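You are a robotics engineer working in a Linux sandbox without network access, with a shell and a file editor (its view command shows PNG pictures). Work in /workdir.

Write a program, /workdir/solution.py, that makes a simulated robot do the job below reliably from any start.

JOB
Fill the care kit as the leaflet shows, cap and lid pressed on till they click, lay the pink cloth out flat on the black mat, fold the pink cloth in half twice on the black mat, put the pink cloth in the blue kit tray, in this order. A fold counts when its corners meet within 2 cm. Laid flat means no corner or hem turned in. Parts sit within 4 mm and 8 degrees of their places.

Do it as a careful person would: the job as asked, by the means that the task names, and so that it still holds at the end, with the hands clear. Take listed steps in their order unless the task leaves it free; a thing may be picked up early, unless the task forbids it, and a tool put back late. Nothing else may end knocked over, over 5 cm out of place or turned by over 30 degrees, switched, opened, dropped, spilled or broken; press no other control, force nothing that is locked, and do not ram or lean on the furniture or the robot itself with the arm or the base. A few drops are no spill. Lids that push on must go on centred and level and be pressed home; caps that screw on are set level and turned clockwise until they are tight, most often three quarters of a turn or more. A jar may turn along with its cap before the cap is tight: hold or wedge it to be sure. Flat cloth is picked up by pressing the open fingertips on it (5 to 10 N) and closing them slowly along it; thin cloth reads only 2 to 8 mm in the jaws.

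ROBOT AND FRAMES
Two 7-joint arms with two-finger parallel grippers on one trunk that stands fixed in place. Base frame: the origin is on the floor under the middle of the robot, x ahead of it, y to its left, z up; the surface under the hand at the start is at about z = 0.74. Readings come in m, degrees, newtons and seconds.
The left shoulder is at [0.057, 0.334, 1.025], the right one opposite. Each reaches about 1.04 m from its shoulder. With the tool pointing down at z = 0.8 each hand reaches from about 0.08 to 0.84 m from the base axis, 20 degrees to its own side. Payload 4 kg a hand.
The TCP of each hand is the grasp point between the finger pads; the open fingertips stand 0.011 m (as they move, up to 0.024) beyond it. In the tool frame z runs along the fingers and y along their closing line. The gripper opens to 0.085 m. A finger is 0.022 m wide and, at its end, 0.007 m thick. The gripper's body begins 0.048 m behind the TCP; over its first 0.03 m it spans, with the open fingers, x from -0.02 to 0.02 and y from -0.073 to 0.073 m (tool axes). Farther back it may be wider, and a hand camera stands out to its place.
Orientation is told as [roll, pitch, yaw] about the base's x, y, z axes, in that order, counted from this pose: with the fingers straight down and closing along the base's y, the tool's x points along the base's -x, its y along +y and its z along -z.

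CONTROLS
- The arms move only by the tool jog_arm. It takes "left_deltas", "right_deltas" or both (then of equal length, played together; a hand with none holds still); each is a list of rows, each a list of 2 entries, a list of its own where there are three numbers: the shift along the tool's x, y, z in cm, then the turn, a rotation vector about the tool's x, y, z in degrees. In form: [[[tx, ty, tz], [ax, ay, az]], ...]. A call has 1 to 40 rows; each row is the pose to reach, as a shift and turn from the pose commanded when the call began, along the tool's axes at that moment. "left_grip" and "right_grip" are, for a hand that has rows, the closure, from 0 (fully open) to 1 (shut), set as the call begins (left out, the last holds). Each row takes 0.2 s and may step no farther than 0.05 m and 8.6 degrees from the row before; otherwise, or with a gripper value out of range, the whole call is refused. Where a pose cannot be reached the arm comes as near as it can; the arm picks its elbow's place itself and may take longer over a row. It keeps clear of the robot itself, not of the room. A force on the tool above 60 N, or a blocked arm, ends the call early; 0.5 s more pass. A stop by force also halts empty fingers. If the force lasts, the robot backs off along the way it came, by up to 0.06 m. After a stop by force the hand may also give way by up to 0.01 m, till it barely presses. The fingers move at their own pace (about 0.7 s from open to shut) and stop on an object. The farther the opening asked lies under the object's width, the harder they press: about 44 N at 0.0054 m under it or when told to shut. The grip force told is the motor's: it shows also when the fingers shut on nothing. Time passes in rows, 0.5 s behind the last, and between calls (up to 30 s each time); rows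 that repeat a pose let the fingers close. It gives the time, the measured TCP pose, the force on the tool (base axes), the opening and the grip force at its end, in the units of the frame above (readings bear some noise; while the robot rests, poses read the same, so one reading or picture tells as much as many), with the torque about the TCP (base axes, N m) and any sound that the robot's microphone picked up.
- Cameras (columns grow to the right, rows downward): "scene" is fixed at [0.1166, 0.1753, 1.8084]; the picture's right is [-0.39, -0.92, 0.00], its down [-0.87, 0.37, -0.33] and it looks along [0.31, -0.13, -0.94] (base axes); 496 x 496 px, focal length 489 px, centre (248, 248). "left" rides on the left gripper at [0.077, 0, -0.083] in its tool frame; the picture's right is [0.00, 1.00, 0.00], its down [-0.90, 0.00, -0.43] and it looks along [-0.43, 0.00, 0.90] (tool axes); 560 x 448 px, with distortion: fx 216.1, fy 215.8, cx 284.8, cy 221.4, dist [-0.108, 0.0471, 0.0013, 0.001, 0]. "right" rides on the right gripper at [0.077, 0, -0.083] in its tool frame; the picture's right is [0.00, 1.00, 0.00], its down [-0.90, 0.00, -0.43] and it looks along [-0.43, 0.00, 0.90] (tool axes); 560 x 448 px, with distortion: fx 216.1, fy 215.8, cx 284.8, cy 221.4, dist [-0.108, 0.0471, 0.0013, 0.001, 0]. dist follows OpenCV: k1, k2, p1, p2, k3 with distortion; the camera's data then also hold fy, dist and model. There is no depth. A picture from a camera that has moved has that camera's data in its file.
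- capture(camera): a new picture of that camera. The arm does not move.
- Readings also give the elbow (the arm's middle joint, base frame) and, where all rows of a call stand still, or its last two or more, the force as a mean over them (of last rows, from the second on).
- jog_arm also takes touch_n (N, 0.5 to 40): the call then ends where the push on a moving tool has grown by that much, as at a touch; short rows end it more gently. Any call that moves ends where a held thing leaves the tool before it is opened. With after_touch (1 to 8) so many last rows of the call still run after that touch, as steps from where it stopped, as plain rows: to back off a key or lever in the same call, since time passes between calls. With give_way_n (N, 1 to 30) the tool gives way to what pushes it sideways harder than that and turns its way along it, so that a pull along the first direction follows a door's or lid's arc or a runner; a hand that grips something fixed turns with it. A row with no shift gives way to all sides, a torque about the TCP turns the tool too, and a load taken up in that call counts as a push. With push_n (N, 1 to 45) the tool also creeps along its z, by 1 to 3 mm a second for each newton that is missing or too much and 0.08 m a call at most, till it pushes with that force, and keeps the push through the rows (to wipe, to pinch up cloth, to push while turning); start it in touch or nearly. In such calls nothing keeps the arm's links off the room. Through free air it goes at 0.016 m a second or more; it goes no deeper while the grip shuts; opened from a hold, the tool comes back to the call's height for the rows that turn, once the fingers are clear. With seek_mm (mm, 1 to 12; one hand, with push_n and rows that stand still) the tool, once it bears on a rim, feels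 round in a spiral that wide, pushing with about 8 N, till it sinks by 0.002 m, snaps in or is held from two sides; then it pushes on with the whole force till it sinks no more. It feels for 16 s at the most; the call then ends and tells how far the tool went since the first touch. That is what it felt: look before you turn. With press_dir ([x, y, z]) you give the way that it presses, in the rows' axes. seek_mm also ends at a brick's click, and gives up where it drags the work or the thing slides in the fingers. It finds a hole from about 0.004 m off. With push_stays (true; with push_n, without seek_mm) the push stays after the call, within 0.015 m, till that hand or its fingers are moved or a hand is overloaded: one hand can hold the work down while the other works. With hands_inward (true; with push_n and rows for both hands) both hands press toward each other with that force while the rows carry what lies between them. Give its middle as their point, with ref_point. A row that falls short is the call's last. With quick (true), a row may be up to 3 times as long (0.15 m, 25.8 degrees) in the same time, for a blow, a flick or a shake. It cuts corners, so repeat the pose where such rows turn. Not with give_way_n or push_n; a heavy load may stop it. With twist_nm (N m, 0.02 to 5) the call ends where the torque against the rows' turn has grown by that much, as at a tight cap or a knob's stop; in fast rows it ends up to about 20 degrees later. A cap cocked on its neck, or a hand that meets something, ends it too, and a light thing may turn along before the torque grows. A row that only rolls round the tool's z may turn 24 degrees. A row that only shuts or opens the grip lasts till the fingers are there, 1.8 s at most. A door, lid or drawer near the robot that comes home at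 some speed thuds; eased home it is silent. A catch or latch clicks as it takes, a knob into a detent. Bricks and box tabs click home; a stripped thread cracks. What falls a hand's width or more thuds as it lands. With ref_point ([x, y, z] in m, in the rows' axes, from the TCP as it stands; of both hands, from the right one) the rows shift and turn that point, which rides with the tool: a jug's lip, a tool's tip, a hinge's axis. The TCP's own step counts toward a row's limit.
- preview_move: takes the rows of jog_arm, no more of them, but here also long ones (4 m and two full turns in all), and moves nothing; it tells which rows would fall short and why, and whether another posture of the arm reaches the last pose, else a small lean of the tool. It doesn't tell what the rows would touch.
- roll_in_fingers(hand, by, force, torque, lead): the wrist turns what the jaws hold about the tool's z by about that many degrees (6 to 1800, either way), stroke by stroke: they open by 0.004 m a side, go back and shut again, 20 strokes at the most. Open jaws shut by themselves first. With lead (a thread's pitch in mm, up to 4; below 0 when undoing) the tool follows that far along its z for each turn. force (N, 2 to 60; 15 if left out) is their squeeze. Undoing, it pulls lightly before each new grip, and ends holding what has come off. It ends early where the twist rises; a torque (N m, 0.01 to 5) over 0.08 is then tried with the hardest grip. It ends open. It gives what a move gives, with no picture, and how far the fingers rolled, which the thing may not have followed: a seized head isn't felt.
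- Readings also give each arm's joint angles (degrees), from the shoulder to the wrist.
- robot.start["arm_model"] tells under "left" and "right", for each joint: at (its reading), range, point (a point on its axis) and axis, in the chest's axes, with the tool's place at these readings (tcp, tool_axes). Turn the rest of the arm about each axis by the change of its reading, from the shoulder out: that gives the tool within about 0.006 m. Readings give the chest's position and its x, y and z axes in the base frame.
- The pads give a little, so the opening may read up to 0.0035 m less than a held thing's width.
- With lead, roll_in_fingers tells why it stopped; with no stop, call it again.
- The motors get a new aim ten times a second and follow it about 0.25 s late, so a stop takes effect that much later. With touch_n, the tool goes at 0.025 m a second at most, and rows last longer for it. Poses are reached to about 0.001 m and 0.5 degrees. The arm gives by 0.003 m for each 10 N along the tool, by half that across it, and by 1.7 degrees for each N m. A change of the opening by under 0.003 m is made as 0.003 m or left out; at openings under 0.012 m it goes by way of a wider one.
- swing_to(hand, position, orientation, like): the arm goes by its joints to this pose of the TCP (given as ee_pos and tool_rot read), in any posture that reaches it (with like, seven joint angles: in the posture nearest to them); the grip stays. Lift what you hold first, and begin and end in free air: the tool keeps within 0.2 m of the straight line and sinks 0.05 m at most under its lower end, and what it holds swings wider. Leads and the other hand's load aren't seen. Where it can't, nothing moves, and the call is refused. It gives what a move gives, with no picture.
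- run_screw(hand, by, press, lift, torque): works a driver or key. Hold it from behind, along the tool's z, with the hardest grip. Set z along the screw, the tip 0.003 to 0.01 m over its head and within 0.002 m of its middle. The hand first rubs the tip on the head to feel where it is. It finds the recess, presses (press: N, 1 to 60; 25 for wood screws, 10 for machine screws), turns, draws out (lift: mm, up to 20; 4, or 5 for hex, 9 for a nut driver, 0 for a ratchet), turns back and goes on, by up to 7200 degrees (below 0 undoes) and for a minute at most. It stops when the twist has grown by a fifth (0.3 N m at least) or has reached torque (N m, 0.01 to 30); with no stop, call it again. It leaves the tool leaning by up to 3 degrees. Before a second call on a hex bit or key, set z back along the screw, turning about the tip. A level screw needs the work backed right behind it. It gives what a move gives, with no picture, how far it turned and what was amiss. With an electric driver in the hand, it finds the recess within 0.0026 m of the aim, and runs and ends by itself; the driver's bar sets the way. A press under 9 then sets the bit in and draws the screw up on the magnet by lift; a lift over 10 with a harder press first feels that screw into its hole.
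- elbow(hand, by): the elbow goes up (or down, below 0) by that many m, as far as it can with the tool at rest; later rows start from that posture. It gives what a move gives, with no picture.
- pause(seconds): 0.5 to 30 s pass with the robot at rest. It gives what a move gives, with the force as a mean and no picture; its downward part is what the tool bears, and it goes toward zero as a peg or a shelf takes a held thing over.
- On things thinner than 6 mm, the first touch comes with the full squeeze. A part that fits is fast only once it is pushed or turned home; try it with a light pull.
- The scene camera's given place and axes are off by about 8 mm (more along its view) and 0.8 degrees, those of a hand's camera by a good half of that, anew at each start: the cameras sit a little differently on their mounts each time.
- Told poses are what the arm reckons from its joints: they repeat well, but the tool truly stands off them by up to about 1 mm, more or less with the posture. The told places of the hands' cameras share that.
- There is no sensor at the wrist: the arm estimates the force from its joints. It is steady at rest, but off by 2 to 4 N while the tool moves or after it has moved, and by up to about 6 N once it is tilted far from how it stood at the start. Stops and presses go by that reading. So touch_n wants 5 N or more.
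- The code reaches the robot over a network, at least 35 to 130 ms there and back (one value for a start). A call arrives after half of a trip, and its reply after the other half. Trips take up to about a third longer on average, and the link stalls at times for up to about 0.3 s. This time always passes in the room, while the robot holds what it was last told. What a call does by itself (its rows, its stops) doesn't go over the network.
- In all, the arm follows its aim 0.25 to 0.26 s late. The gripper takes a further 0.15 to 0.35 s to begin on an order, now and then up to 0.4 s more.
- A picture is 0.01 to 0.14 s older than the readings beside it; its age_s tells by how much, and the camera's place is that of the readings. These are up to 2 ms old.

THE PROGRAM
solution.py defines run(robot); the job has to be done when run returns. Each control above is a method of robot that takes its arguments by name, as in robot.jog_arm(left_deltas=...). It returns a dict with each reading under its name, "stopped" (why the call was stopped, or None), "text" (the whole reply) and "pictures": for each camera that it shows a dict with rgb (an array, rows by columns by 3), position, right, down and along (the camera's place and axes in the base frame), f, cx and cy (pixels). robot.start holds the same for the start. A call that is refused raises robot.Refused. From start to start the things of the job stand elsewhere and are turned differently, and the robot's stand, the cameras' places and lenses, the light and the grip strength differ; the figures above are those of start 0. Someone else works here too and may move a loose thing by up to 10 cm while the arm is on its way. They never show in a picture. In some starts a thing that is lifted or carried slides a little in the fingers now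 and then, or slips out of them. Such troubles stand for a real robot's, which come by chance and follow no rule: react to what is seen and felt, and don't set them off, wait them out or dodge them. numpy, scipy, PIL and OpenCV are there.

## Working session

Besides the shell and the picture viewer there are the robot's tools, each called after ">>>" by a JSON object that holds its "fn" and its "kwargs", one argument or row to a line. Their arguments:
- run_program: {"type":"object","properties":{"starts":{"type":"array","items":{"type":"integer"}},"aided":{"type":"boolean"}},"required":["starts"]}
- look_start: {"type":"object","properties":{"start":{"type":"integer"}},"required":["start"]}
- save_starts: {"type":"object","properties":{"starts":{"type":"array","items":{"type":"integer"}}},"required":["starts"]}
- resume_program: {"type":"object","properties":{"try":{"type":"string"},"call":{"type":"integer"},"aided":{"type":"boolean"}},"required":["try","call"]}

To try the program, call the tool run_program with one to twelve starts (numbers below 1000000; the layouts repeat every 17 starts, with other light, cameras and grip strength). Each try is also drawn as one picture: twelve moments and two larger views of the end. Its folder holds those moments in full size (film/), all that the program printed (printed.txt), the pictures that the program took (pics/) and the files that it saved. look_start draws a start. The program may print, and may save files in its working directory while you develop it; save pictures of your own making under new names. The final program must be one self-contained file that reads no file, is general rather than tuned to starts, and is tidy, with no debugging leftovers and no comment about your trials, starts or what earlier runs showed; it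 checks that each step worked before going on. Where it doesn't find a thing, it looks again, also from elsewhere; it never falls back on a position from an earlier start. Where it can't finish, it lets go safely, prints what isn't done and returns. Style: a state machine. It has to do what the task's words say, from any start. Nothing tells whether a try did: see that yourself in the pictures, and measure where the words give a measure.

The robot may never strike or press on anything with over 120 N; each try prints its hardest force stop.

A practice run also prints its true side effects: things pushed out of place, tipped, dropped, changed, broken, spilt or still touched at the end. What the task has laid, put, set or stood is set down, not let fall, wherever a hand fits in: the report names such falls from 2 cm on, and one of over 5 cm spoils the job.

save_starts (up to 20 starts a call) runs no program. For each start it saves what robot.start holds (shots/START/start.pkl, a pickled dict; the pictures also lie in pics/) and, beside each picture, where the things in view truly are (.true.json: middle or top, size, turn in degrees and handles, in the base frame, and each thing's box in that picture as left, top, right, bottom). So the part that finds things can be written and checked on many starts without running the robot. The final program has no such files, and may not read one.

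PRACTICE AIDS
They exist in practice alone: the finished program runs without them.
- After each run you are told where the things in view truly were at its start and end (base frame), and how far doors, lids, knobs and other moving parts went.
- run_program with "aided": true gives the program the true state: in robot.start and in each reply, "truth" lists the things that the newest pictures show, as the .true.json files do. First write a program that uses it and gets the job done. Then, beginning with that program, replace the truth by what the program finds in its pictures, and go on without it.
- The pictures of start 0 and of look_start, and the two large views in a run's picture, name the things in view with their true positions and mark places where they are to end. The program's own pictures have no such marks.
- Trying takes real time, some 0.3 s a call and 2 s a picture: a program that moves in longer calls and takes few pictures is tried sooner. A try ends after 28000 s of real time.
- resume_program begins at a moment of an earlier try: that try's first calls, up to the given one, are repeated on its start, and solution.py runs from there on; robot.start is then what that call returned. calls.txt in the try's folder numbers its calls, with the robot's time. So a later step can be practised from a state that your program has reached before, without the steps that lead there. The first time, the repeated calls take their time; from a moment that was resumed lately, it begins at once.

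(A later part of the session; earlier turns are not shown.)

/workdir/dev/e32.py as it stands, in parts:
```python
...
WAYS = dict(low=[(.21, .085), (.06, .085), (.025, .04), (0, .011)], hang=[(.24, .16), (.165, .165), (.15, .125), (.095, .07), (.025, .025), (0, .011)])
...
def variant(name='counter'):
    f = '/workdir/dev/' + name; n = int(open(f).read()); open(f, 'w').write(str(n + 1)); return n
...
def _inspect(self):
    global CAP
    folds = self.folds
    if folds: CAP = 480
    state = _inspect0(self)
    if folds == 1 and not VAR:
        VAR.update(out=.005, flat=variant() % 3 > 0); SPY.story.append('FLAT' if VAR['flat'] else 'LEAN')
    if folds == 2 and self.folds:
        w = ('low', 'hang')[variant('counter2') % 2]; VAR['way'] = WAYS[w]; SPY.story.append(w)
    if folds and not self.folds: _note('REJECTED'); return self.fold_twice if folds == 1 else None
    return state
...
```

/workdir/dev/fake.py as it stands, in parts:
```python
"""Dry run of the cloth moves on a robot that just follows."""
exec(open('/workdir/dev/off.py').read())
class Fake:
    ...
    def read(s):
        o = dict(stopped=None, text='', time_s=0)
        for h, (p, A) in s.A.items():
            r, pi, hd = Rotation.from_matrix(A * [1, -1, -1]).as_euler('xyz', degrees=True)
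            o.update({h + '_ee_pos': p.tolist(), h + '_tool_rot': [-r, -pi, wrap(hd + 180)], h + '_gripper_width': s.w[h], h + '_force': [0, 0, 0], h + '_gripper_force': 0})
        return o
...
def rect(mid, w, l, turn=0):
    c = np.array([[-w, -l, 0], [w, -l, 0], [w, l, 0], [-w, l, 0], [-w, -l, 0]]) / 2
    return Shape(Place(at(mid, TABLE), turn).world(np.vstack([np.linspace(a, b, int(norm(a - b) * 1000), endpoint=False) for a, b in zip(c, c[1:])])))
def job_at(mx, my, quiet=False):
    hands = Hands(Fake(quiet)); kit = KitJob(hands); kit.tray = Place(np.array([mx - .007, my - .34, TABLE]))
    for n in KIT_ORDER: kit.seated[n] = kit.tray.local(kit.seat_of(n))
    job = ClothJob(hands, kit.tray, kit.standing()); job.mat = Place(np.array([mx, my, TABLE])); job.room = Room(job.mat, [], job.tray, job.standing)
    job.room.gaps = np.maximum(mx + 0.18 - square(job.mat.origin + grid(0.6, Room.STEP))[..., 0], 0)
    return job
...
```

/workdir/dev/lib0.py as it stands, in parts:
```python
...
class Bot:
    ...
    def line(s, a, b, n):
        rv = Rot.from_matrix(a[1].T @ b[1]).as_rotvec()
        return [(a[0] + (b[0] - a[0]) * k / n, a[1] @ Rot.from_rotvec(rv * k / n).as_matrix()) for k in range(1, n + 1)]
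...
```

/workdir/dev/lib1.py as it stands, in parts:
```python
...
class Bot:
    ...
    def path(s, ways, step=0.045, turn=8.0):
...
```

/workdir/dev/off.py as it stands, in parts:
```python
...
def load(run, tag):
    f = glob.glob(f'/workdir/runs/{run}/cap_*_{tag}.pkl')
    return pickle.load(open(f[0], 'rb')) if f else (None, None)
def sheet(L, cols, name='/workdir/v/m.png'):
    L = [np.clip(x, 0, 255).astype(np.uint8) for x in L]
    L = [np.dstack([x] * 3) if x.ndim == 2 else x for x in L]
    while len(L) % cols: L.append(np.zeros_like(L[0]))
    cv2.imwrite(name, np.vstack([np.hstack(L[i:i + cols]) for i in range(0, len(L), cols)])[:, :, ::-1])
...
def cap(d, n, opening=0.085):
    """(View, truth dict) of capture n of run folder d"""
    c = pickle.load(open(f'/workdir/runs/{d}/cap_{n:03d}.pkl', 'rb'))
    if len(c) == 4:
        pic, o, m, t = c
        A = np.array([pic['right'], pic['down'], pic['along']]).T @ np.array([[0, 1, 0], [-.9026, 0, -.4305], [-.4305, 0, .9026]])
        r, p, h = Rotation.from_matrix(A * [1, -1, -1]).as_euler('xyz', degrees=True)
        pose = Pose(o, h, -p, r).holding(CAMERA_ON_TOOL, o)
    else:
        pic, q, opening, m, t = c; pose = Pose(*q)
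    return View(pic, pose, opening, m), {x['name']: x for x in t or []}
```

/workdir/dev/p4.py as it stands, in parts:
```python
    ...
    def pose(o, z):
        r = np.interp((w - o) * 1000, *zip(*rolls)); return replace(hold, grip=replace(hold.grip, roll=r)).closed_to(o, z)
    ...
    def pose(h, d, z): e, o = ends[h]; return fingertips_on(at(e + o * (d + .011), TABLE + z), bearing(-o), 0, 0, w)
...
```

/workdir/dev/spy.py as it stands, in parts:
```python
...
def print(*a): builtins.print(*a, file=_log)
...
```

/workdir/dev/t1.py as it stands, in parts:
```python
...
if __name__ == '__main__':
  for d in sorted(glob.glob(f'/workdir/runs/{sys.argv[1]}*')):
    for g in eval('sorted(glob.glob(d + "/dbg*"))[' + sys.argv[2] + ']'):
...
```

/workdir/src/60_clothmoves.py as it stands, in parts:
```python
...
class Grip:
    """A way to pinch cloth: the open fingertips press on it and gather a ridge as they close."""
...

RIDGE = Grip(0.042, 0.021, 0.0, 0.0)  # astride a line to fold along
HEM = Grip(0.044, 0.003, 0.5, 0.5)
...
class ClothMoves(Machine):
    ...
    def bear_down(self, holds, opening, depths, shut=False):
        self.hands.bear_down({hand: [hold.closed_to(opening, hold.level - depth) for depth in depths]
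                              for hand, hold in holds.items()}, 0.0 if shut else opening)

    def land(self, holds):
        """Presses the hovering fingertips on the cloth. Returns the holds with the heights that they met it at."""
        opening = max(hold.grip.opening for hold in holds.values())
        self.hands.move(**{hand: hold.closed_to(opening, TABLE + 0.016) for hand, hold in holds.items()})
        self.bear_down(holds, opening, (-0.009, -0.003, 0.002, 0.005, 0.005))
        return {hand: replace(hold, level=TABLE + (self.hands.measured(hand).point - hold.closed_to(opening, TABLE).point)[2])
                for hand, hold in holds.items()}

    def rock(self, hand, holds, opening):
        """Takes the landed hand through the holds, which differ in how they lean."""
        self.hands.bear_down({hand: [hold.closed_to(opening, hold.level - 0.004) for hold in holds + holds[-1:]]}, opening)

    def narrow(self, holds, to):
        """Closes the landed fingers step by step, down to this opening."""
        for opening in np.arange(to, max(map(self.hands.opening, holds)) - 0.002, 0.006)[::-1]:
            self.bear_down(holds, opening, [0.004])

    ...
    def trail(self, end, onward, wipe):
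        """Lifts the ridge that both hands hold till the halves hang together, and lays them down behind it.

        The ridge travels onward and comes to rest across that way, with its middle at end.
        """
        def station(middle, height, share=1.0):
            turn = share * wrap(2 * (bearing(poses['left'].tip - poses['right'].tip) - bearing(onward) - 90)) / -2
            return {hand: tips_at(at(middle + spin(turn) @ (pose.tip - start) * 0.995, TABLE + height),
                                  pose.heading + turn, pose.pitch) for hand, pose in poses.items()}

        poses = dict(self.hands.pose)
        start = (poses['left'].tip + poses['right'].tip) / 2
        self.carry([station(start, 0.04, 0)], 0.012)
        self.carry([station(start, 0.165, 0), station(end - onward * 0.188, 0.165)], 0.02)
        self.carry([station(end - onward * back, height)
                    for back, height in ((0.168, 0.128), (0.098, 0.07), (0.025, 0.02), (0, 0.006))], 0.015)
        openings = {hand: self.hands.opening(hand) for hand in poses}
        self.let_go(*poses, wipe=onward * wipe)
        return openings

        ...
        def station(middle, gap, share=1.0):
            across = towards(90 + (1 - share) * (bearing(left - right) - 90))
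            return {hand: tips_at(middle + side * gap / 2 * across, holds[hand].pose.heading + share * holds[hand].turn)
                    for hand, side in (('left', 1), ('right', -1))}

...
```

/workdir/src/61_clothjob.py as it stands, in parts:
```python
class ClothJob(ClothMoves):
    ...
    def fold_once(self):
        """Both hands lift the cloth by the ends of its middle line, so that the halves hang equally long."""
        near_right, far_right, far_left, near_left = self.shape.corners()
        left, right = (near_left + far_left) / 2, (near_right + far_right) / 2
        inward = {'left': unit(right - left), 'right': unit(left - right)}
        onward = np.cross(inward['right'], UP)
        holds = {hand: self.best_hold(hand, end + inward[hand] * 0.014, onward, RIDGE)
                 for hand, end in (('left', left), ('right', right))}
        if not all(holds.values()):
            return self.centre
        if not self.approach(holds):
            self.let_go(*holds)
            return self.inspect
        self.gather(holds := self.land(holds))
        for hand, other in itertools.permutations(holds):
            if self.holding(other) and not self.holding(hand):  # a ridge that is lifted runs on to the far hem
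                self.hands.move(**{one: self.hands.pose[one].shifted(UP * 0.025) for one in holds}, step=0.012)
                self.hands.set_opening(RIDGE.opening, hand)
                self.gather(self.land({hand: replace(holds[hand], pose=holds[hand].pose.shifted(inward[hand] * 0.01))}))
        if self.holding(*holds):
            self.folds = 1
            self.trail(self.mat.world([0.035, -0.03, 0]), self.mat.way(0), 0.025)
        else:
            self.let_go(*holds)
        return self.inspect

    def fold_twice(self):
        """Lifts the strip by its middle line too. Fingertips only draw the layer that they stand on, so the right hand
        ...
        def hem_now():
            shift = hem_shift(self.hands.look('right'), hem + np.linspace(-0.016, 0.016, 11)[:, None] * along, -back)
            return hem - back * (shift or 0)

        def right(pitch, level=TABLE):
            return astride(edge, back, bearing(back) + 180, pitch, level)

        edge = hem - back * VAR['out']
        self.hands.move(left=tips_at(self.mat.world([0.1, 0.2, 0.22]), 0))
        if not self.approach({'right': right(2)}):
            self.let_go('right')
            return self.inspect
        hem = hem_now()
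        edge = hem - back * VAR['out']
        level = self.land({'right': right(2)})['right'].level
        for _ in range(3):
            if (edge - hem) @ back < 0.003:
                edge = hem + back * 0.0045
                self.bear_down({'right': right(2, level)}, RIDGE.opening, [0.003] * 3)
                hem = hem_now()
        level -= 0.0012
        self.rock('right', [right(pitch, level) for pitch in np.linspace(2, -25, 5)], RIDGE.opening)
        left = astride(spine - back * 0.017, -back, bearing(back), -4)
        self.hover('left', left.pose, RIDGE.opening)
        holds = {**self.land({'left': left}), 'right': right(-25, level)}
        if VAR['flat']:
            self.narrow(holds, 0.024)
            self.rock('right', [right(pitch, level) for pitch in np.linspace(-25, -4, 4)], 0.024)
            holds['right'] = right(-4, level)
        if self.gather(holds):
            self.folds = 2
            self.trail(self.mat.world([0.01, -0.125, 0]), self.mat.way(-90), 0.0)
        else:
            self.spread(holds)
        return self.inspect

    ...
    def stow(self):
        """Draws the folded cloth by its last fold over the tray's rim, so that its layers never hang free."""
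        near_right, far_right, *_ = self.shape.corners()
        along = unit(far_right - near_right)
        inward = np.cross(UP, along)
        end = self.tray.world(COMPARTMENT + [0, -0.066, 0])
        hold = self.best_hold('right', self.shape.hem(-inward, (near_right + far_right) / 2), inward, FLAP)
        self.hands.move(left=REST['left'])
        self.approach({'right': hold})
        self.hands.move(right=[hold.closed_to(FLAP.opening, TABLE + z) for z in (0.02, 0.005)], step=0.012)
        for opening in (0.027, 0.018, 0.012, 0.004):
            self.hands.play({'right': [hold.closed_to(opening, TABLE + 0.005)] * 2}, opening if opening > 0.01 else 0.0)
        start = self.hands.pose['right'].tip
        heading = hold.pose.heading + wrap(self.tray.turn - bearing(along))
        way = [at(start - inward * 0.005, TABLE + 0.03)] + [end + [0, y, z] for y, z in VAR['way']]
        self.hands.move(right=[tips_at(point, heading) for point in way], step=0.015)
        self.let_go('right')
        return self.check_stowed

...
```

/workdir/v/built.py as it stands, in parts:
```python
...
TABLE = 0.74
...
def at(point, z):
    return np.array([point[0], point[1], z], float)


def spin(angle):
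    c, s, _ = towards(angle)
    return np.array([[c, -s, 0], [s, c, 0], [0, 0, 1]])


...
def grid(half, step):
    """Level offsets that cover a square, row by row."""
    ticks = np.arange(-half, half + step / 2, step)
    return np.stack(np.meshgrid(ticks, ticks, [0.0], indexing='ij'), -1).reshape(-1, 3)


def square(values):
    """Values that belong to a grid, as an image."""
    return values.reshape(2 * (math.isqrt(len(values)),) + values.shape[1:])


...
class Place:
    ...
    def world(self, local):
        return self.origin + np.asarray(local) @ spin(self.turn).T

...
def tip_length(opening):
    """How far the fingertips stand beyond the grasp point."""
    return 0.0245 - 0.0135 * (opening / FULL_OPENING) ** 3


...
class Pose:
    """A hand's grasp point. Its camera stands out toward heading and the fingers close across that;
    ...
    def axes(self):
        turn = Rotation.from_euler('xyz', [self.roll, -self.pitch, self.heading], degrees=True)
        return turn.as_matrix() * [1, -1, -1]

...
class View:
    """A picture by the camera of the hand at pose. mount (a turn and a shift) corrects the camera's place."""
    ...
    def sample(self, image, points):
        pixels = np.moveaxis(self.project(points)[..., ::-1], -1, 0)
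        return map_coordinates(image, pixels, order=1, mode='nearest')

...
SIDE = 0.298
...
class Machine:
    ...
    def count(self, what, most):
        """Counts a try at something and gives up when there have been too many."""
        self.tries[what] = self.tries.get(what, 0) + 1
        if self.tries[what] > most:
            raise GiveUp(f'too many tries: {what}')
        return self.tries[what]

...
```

View /workdir/v/m.png

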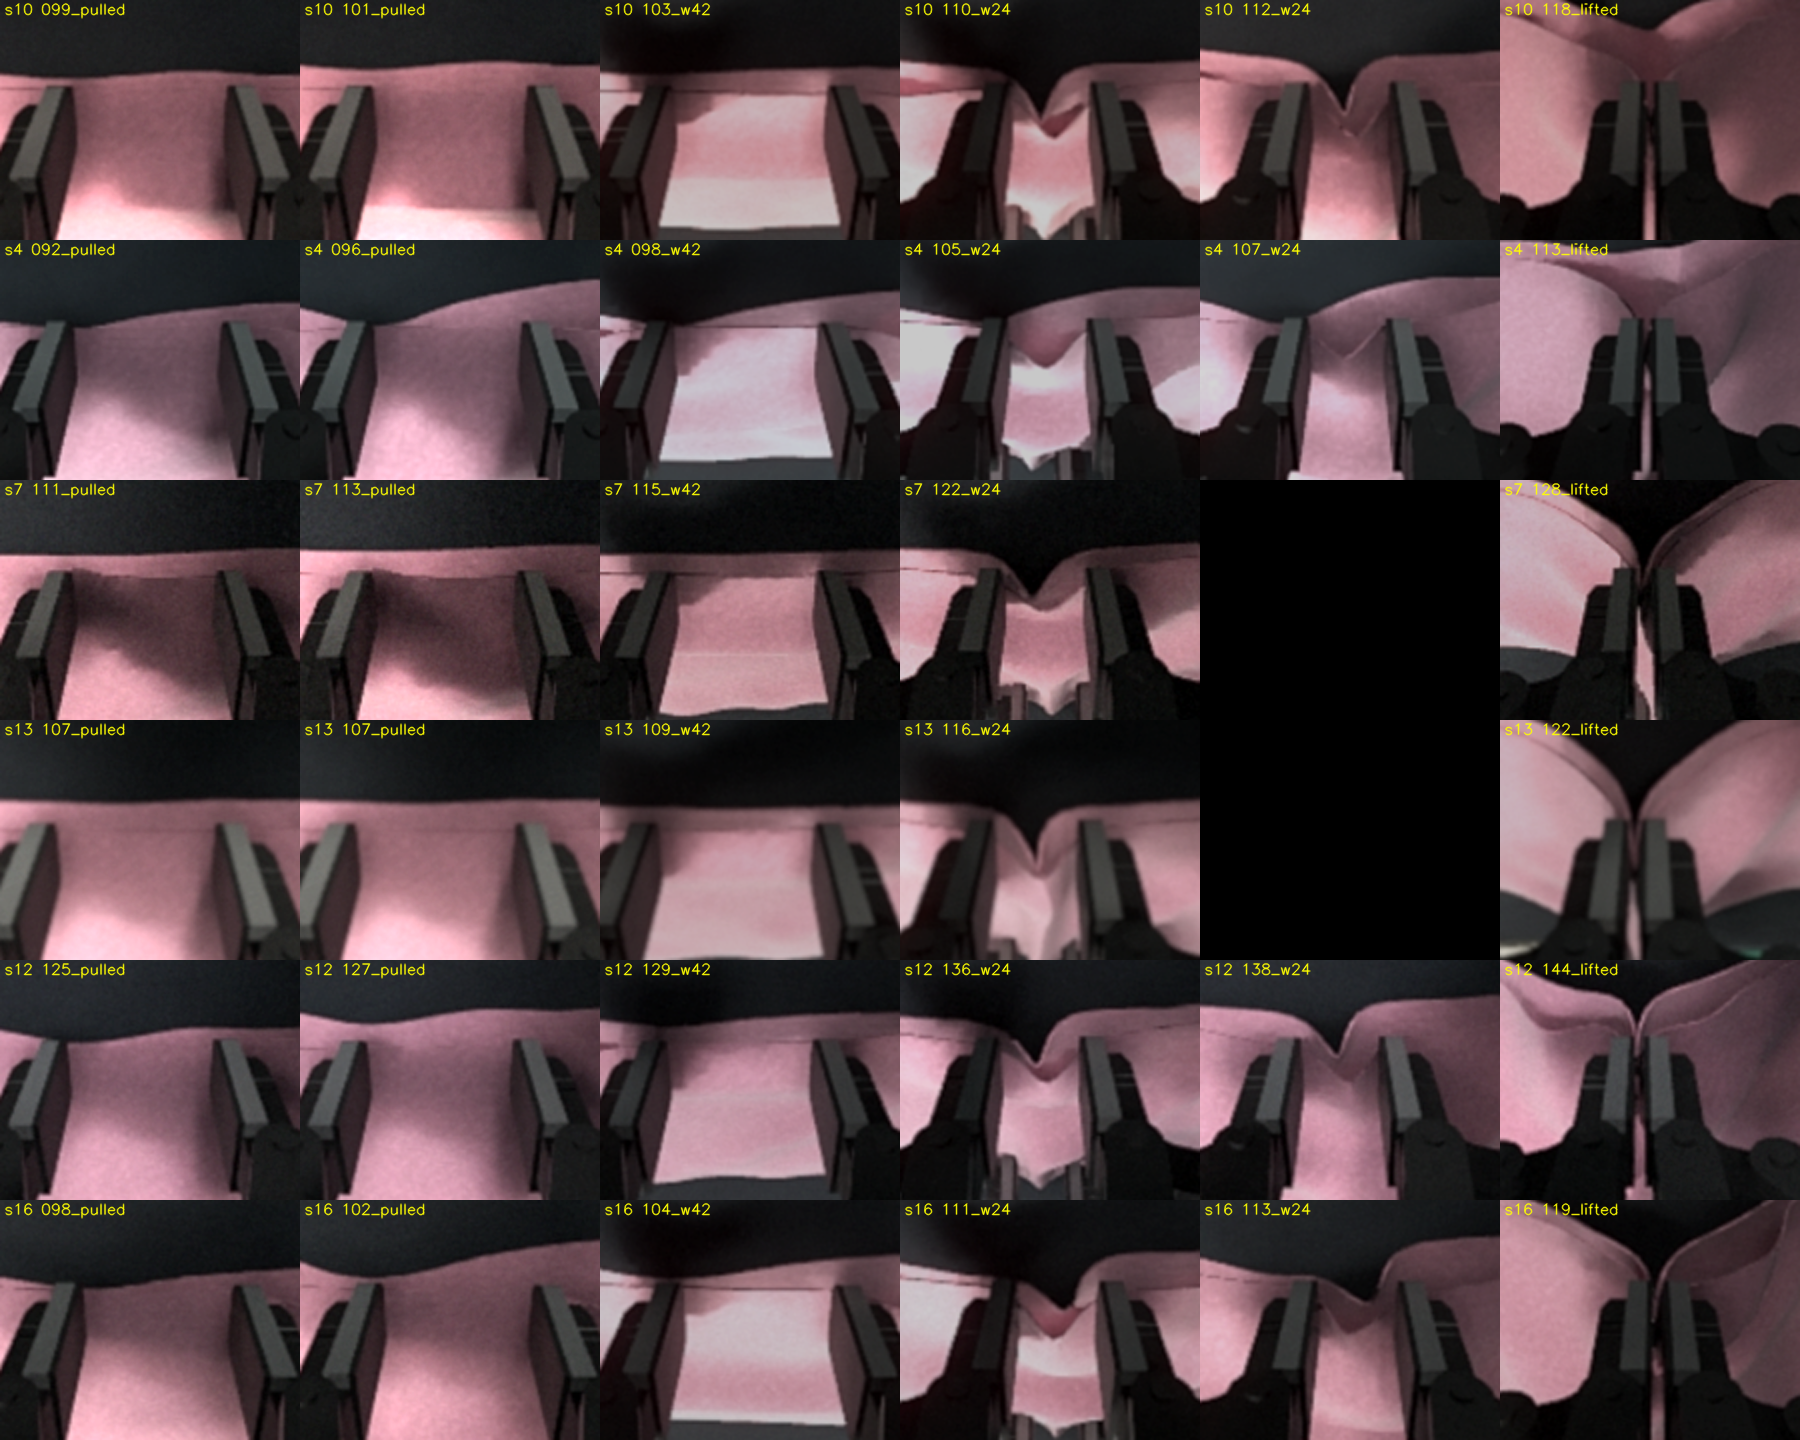

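```bash
cd /workdir && sed -n '/STATE fold_twice/,/gather/p' runs/080_start7/log.txt | grep -v "cloth" | cut -c1-200 | head -30; cat > /tmp/t.py <<'EOF'
exec(open('/workdir/dev/off.py').read())
L=[]
for d,ns in (('080_start7',(108,111,113,115)),('080_start4',(89,92,96,98)),('080_start10',(96,99,101,103))):
  for n in ns:
    f=f'/workdir/runs/{d}/cap_{n:03d}.pkl'
    if not os.path.exists(f): print('no',f, sorted(glob.glob(f'/workdir/runs/{d}/x_*pulled*'))); L.append(np.zeros((400,400,3))); continue
    pic,q,w,m,t=pickle.load(open(f,'rb')); pose=Pose(*q); v=View(pic,pose,w,m)
    if n==ns[0]: mid=at(pose.tip,TABLE+.002)+np.array([.0,0,0])
    cells=mid+grid(.04,.0002)[::-1]
    im=square(np.stack([v.sample(v.rgb[...,k],cells) for k in range(3)],-1))[:400,:400].copy()
    im*=200/np.percentile(im[...,0],90)
    px=lambda p:(int((mid[1]+.04-p[1])/.0002),int((mid[0]+.04-p[0])/.0002))
    for s in (1,-1):
        P=[pose.point+pose.axes@[x,s*(w/2+y),tip_length(w)] for x,y in ((.011,0),(.011,.007),(-.011,.007),(-.011,0))]
        # where they show on the plane
        Q=[v.origin+(p-v.origin)*(TABLE+.002-v.origin[2])/(p[2]-v.origin[2]) for p in P]
        cv2.polylines(im,[np.array([px(p) for p in Q])],True,(0,255,0),1)
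    cv2.putText(im,f'{d} {n} z{(P[0][2]-TABLE)*1000:.1f}',(4,14),0,.5,(255,255,0),1)
    L.append(im)
sheet(L,4)
EOF
python3 /tmp/t.py
```

```text
STATE fold_twice t=225.6 wall=420
  #104 t=229.1 {} l [581.0, 480.4, 984.1] [0.2, -0.1, 179.9] F=[1.8, 0.8, 0.3] w=85.1/0.0 
  #105 t=234.9 {'right_grip': 0.51} r [392.4, 249.8, 831.9] [-0.2, 1.8, -0.2] F=[-0.4, -0.3, 0.1] w=42.0/0.1 
  #106 capture right
    lies_in True
  #107 capture right
    hem_shift -0.3
  #108 t=236.8 {} r [392.0, 249.6, 779.3] [-0.2, 1.8, -0.2] F=[0.8, -1.0, 0.4] w=42.0/0.0 
  #109 t=238.5 {'right_grip': 0.51} r [392.1, 250.4, 763.8] [-0.1, 1.7, -0.2] F=[-0.8, -1.5, 10.0] w=42.4/0.6 
  #110 t=239.8 {'right_grip': 0.51} r [400.4, 250.8, 763.9] [0.0, 1.8, -0.1] F=[-1.9, 1.4, 4.9] w=42.0/0.7 
  #111 capture right
    hem_shift -1.6
  #112 t=241.3 {'right_grip': 0.51} r [401.8, 251.1, 764.0] [0.1, 1.8, 0.0] F=[-2.7, 0.3, 5.2] w=42.0/0.9 
  #113 capture right
    hem_shift 0.1
  #114 t=243.5 {'right_grip': 0.51} r [392.4, 250.9, 765.1] [0.1, -25.0, 0.0] F=[-0.5, 0.0, 6.8] w=42.4/1.6 
  #115 capture right
  #116 t=246.4 {'left_grip': 0.51} l [510.0, 251.9, 832.9] [-0.1, -4.0, 179.8] F=[1.1, -0.3, 2.6] w=41.6/0.1 
  #117 t=247.6 {} l [506.6, 251.5, 779.6] [-0.1, -4.0, 179.8] F=[0.5, 0.0, 0.9] w=42.0/0.0 
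  #118 t=249.2 {'left_grip': 0.51} l [506.6, 251.0, 763.9] [-0.1, -3.8, 179.8] F=[-1.5, 1.6, 12.8] w=42.4/1.7 
  #119 t=250.6 {'left_grip': 0.58, 'right_grip': 0.58} l [507.5, 250.2, 764.8] [0.0, -3.7, 179.7] F=[0.0, 1.0, 9.8] w=36.5/0.9 r [392.1, 249.6, 765.9] [-0.1, -25.2, -0.1] F=[-2.2, -1.9, 8.8] w=35.5/4.
  #120 t=251.8 {'left_grip': 0.65, 'right_grip': 0.65} l [507.6, 251.0, 765.5] [0.1, -3.8, 179.7] F=[0.6, 1.4, 9.0] w=30.0/2.1 r [392.7, 248.3, 766.5] [-0.3, -25.3, -0.2] F=[1.0, -4.1, 6.6] w=30.0/2.2
  #121 t=253.5 {'left_grip': 0.72, 'right_grip': 0.72} l [508.0, 251.1, 765.9] [0.1, -3.5, 179.7] F=[0.5, 1.8, 9.3] w=24.3/0.7 r [392.7, 249.3, 766.8] [0.2, -25.4, -0.2] F=[0.5, -1.5, 6.5] w=23.9/1.3 
  #122 capture right
  #123 t=255.6 {'left_grip': 0.79, 'right_grip': 0.79} l [508.3, 252.0, 766.0] [0.1, -3.5, 179.7] F=[1.0, 2.3, 10.4] w=18.1/2.4 r [392.4, 249.9, 766.3] [0.1, -25.3, 0.1] F=[0.8, -1.8, 5.4] w=19.2/0.2 
  #124 t=261.2 {'left_grip': 0.86, 'right_grip': 0.86} l [508.4, 252.0, 766.1] [0.1, -3.5, 179.9] F=[1.1, 2.4, 10.4] w=12.0/0.6 r [391.8, 249.9, 766.6] [0.4, -25.5, -0.1] F=[-0.2, 0.3, 4.9] w=12.0/0.1
  #125 t=262.9 {'left_grip': 1.0, 'right_grip': 1.0} l [508.1, 251.1, 766.0] [-0.2, -3.7, 179.9] F=[0.0, 1.8, 6.9] w=1.5/36.6 r [391.3, 250.8, 766.6] [0.3, -25.3, -0.4] F=[0.8, -0.4, 4.0] w=4.7/9.3 
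  #126 t=263.9 {'left_grip': 1.0, 'right_grip': 1.0} l [506.9, 250.8, 768.1] [-0.1, -3.9, 179.9] F=[0.2, 1.8, 0.5] w=1.5/36.7 r [390.6, 249.2, 768.8] [0.0, -25.1, -0.3] F=[0.4, -0.1, 0.8] w=4.4/9.1 
    gather [('left', [-0.0, -4.0, 0.0], 0, 0.0015), ('right', [180.0, -25.0, 0.0], 0, 0.0044)]
no /workdir/runs/080_start7/cap_108.pkl ['/workdir/runs/080_start7/x_107_pulled.png', '/workdir/runs/080_start7/x_111_pulled.png', '/workdir/runs/080_start7/x_113_pulled.png']Traceback (most recent call last):
  File "/tmp/t.py", line 9, in <module>
    cells=mid+grid(.04,.0002)[::-1]
          ^^^
NameError: name 'mid' is not defined. Did you mean: 'id'?
```

```bash
cd /workdir && python3 - <<'EOF'
s=open('/tmp/t.py').read()
s=s.replace("(('080_start7',(108,111,113,115)),('080_start4',(89,92,96,98)),('080_start10',(96,99,101,103)))","(('080_start7',(107,111,113,115)),('080_start4',(88,92,96,98)),('080_start10',(95,99,101,103)))")
open('/tmp/t.py','w').write(s)
EOF
python3 /tmp/t.py
```

```text
(no output)
```

View /workdir/v/m.png

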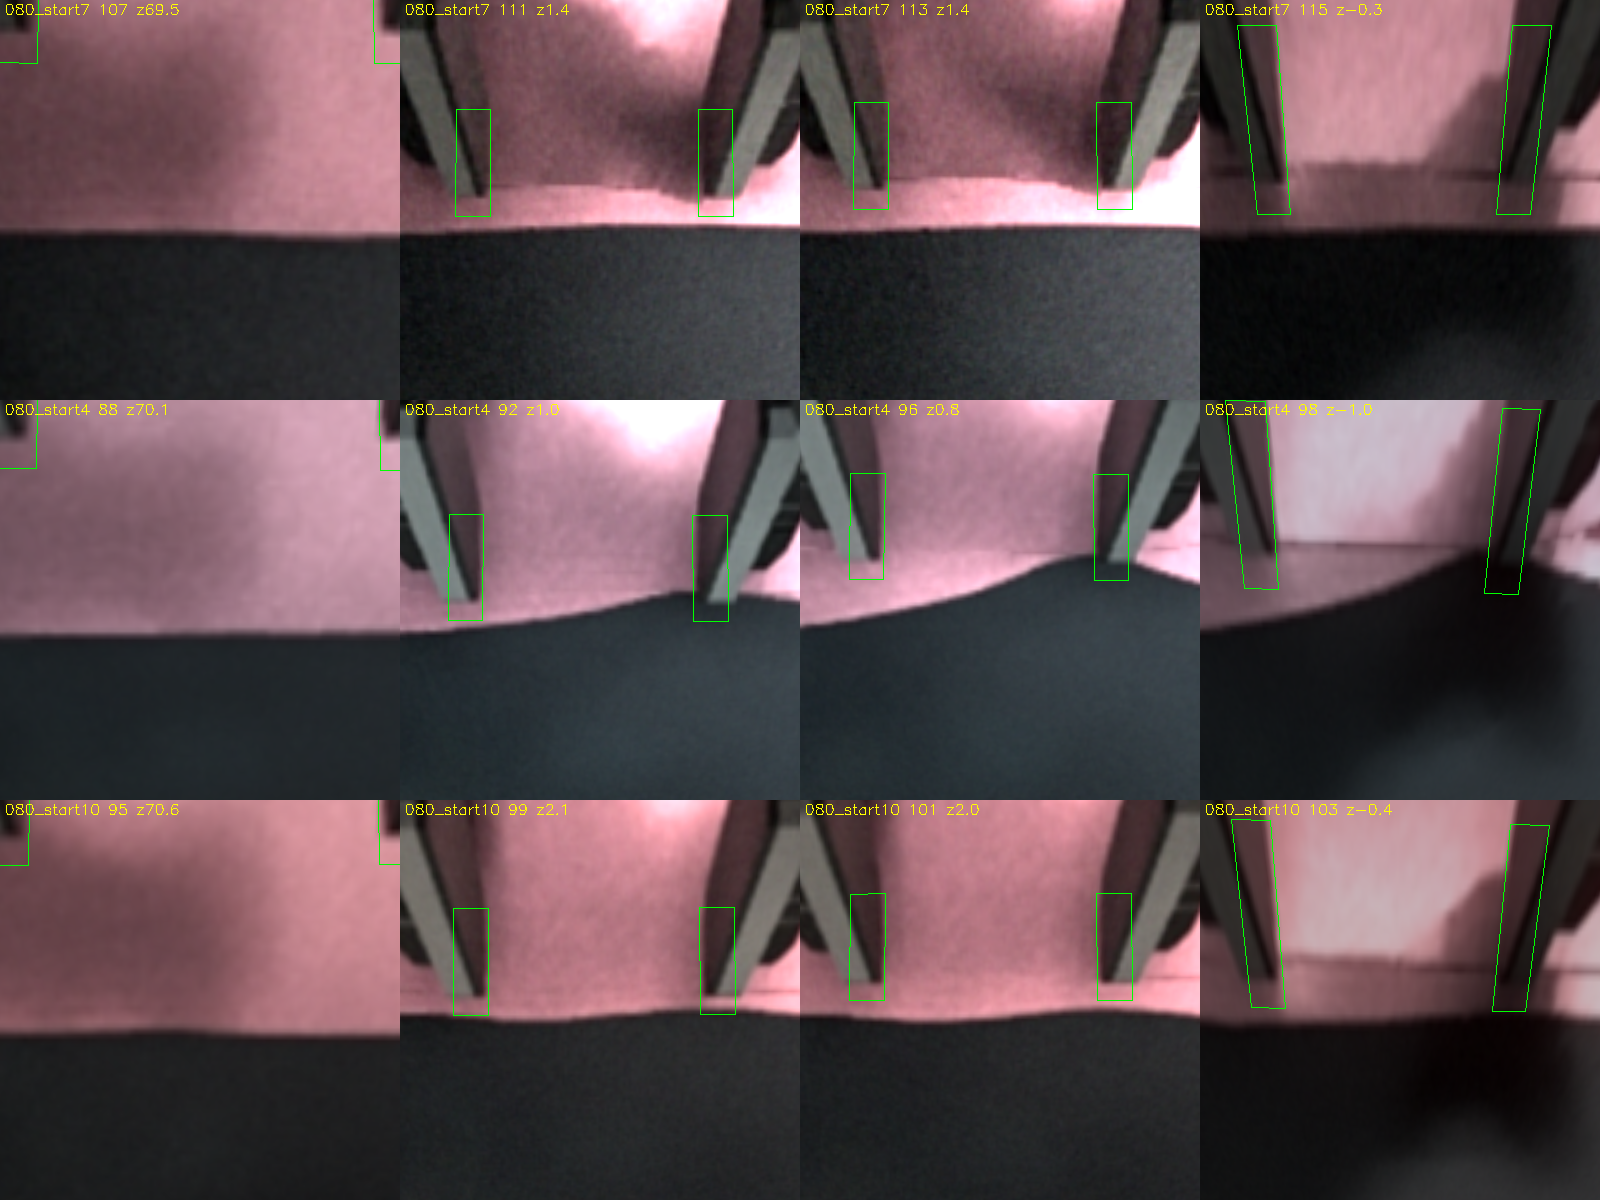

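```bash
cd /workdir && python3 - <<'EOF'
import glob,cv2,numpy as np
L=[]
for s,k in ((1,3),(7,4),(13,4),(8,5),(15,4),(6,4)):
    fs=sorted(glob.glob(f'runs/080_start{s}/dbg_*.png'))[-k:]
    for f in fs:
        im=cv2.resize(cv2.imread(f),(300,300),interpolation=cv2.INTER_AREA); cv2.putText(im,f's{s}',(4,14),0,.5,(255,255,255),1); L.append(im)
while len(L)%6: L.append(np.zeros_like(L[0]))
cv2.imwrite('v/m.png',np.vstack([np.hstack(L[i:i+6]) for i in range(0,len(L),6)]))
EOF
```

```text
(no output)
```

View /workdir/v/m.png

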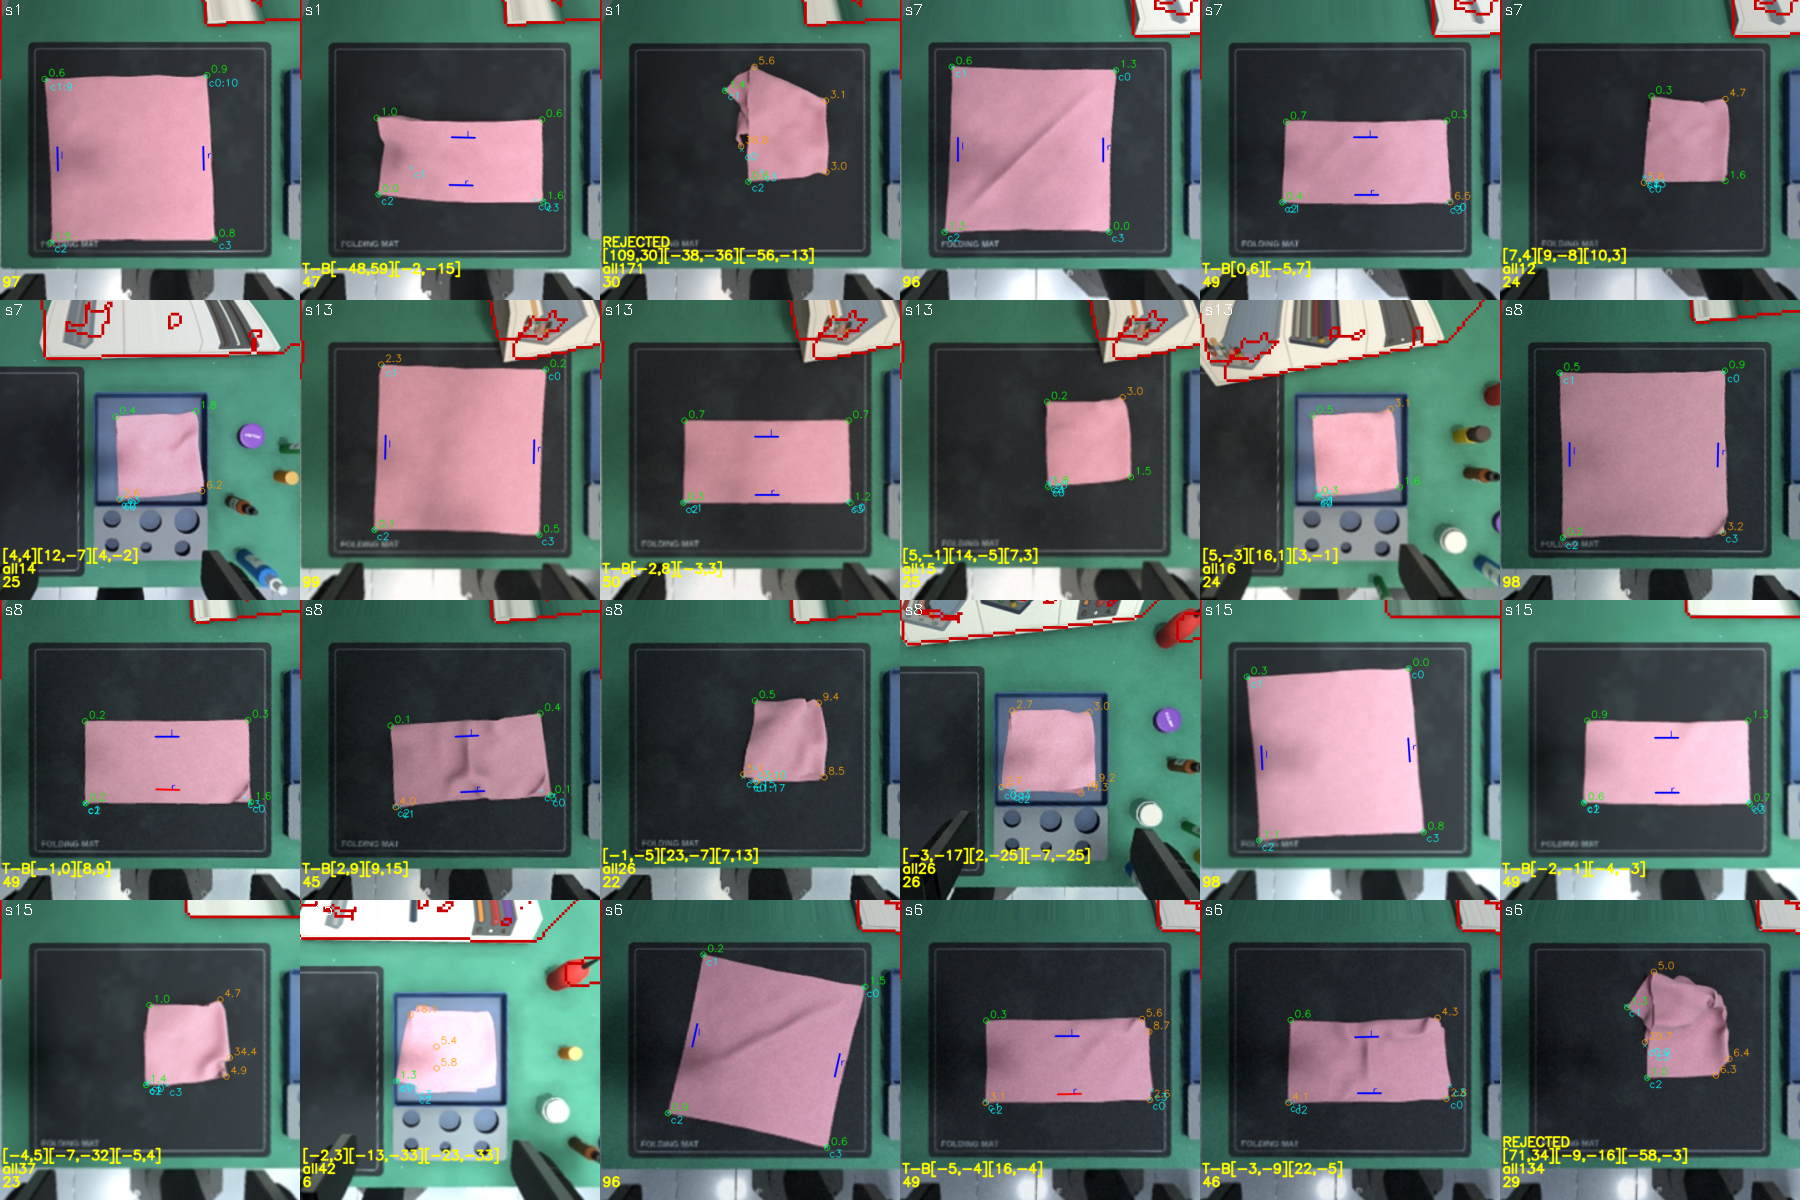

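```bash
cd /workdir && python3 - <<'EOF'
def sub(f, a, b):
    s = open(f).read(); assert s.count(a) == 1, (f, a, s.count(a)); open(f, 'w').write(s.replace(a, b))
m='src/60_clothmoves.py'; j='src/61_clothjob.py'
sub(m,"RIDGE = Grip(0.042, 0.021, 0.0, 0.0)","RIDGE = Grip(0.047, 0.0235, 0.0, 0.0)")
sub(m,"station(end - onward * 0.188, 0.165)]","station(end - onward * 0.215, 0.165)]")
sub(m,"((0.168, 0.128), (0.098, 0.07), (0.025, 0.02), (0, 0.006))","((0.2, 0.128), (0.16, 0.112), (0.098, 0.07), (0.025, 0.02), (0, 0.006))")
sub(j,"self.trail(self.mat.world([0.035, -0.03, 0])","self.trail(self.mat.world([0.05, -0.03, 0])")
sub(j,"self.trail(self.mat.world([0.01, -0.125, 0])","self.trail(self.mat.world([0.0, -0.125, 0])")
sub(j,'''        level = self.land({'right': right(2)})['right'].level
        for _ in range(3):
            if (edge - hem) @ back < 0.003:
                edge = hem + back * 0.0045
                self.bear_down({'right': right(2, level)}, RIDGE.opening, [0.003] * 3)
                hem = hem_now()
        level -= 0.0012
''','''        level = self.land({'right': right(2)})['right'].level
        self.bear_down({'right': right(2, level)}, RIDGE.opening, [VAR['depth']])
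        for _ in range(3):
            if (edge - hem) @ back < 0.002:
                edge = hem + back * 0.0035
                self.bear_down({'right': right(2, level)}, RIDGE.opening, [VAR['depth']] * 3)
                hem = hem_now()
        level -= 0.0012
''')
sub(j,'''        if VAR['flat']:
            self.narrow(holds, 0.024)
            self.rock('right', [right(pitch, level) for pitch in np.linspace(-25, -4, 4)], 0.024)
            holds['right'] = right(-4, level)
''','')
sub(j,"[end + [0, y, z] for y, z in VAR['way']]","[end + [0, y, z] for y, z in ((0.21, 0.075), (0.06, 0.075), (0.025, 0.04), (0, 0.011))]")
e='dev/e32.py'
sub(e,"VAR.update(out=.005, flat=variant() % 3 > 0); SPY.story.append('FLAT' if VAR['flat'] else 'LEAN')","n = variant(); VAR.update(out=(.0035, .0055)[n % 2], depth=(0, .001)[n // 2 % 2]); SPY.story.append(f\"o{VAR['out']*1000}d{VAR['depth']*1000}\")")
sub(e,'''    if folds == 2 and self.folds:
        w = ('low', 'hang')[variant('counter2') % 2]; VAR['way'] = WAYS[w]; SPY.story.append(w)
''','')
EOF
cat > dev/band.py <<'EOF'
"""band.py RUN: top-down crops of the hem under the leaning right hand (model fingertips in green), the gather and the lift"""
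exec(open('/workdir/dev/off.py').read())
L=[]
for d in sorted(glob.glob(f'/workdir/runs/{sys.argv[1]}*'), key=lambda d: int(d.split('start')[-1])):
  fs=sorted(glob.glob(d+'/x_*'))
  k=[i for i,f in enumerate(fs) if 'w47' in f or 'w42' in f]
  for i in k[:int(sys.argv[2]) if len(sys.argv)>2 else 1]:
    n=int(os.path.basename(fs[i])[2:5])
    pic,q,w,m,t=pickle.load(open(f'{d}/cap_{n:03d}.pkl','rb')); pose=Pose(*q); v=View(pic,pose,w,m)
    mid=at(pose.tip,TABLE+.002); cells=(mid+grid(.04,.00025)[::-1] @ spin(pose.heading-180).T)
    im=square(np.stack([v.sample(v.rgb[...,k],cells) for k in range(3)],-1))[100:260,:320].copy(); im*=200/np.percentile(im[...,0],90)
    px=lambda p:(int((.04-((p-mid)@spin(pose.heading-180))[1])/.00025),int((.04-((p-mid)@spin(pose.heading-180))[0])/.00025)-100)
    for s in (1,-1):
        P=[pose.point+pose.axes@[.011,s*(w/2+y),tip_length(w)] for y in (0,.007)]
        cv2.line(im,px(P[0]),px(P[1]),(0,255,0),1)
    y0=px(P[0])[1]
    for mm in range(-10,15,5): cv2.line(im,(156,y0-4*mm),(164,y0-4*mm),(0,255,255) if mm else (0,255,0),1)
    cv2.putText(im,d.split('_')[-1],(4,150),0,.5,(255,255,0),1); L.append(im)
    for tag in ('w24','lifted'):
        f=[f for f in fs[i+1:i+4] if tag in f]
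        if not f: L.append(np.zeros((160,240,3))); continue
        im=cv2.resize(cv2.imread(f[0])[205:305,210:360,::-1],(240,160),interpolation=cv2.INTER_CUBIC).astype(float); L.append(im*200/max(1,np.percentile(im[...,0],90)))
L=[np.hstack(L[i:i+3]) for i in range(0,len(L),3)]
sheet(L,2)
EOF
echo 0 > dev/counter; sed -i "s/VAR = dict(out=.005, flat=True.*/VAR = dict(out=.005, depth=0)/" /tmp/t2.py 2>/dev/null; cat > /tmp/t2.py <<'EOF'
exec(open('/workdir/dev/fake.py').read())
VAR = dict(out=.005, depth=0)
def hem_shift(*a): return 0.
job = job_at(.582, .18, True)
job.shape = rect(job.mat.origin, SIDE, SIDE); job.fold_once()
job.shape = rect(job.mat.world([-.04, -.03, 0]), SIDE / 2, SIDE); job.fold_twice()
job.shape = rect(job.mat.world([.01, -.05, 0]), SIDE / 2, SIDE / 2); job.stow(); print('ok')
EOF
python3 /tmp/t2.py; dev/mk.sh dev/nokit.py dev/e32.py; python3 dev/band.py 080
```

```text
ok
```

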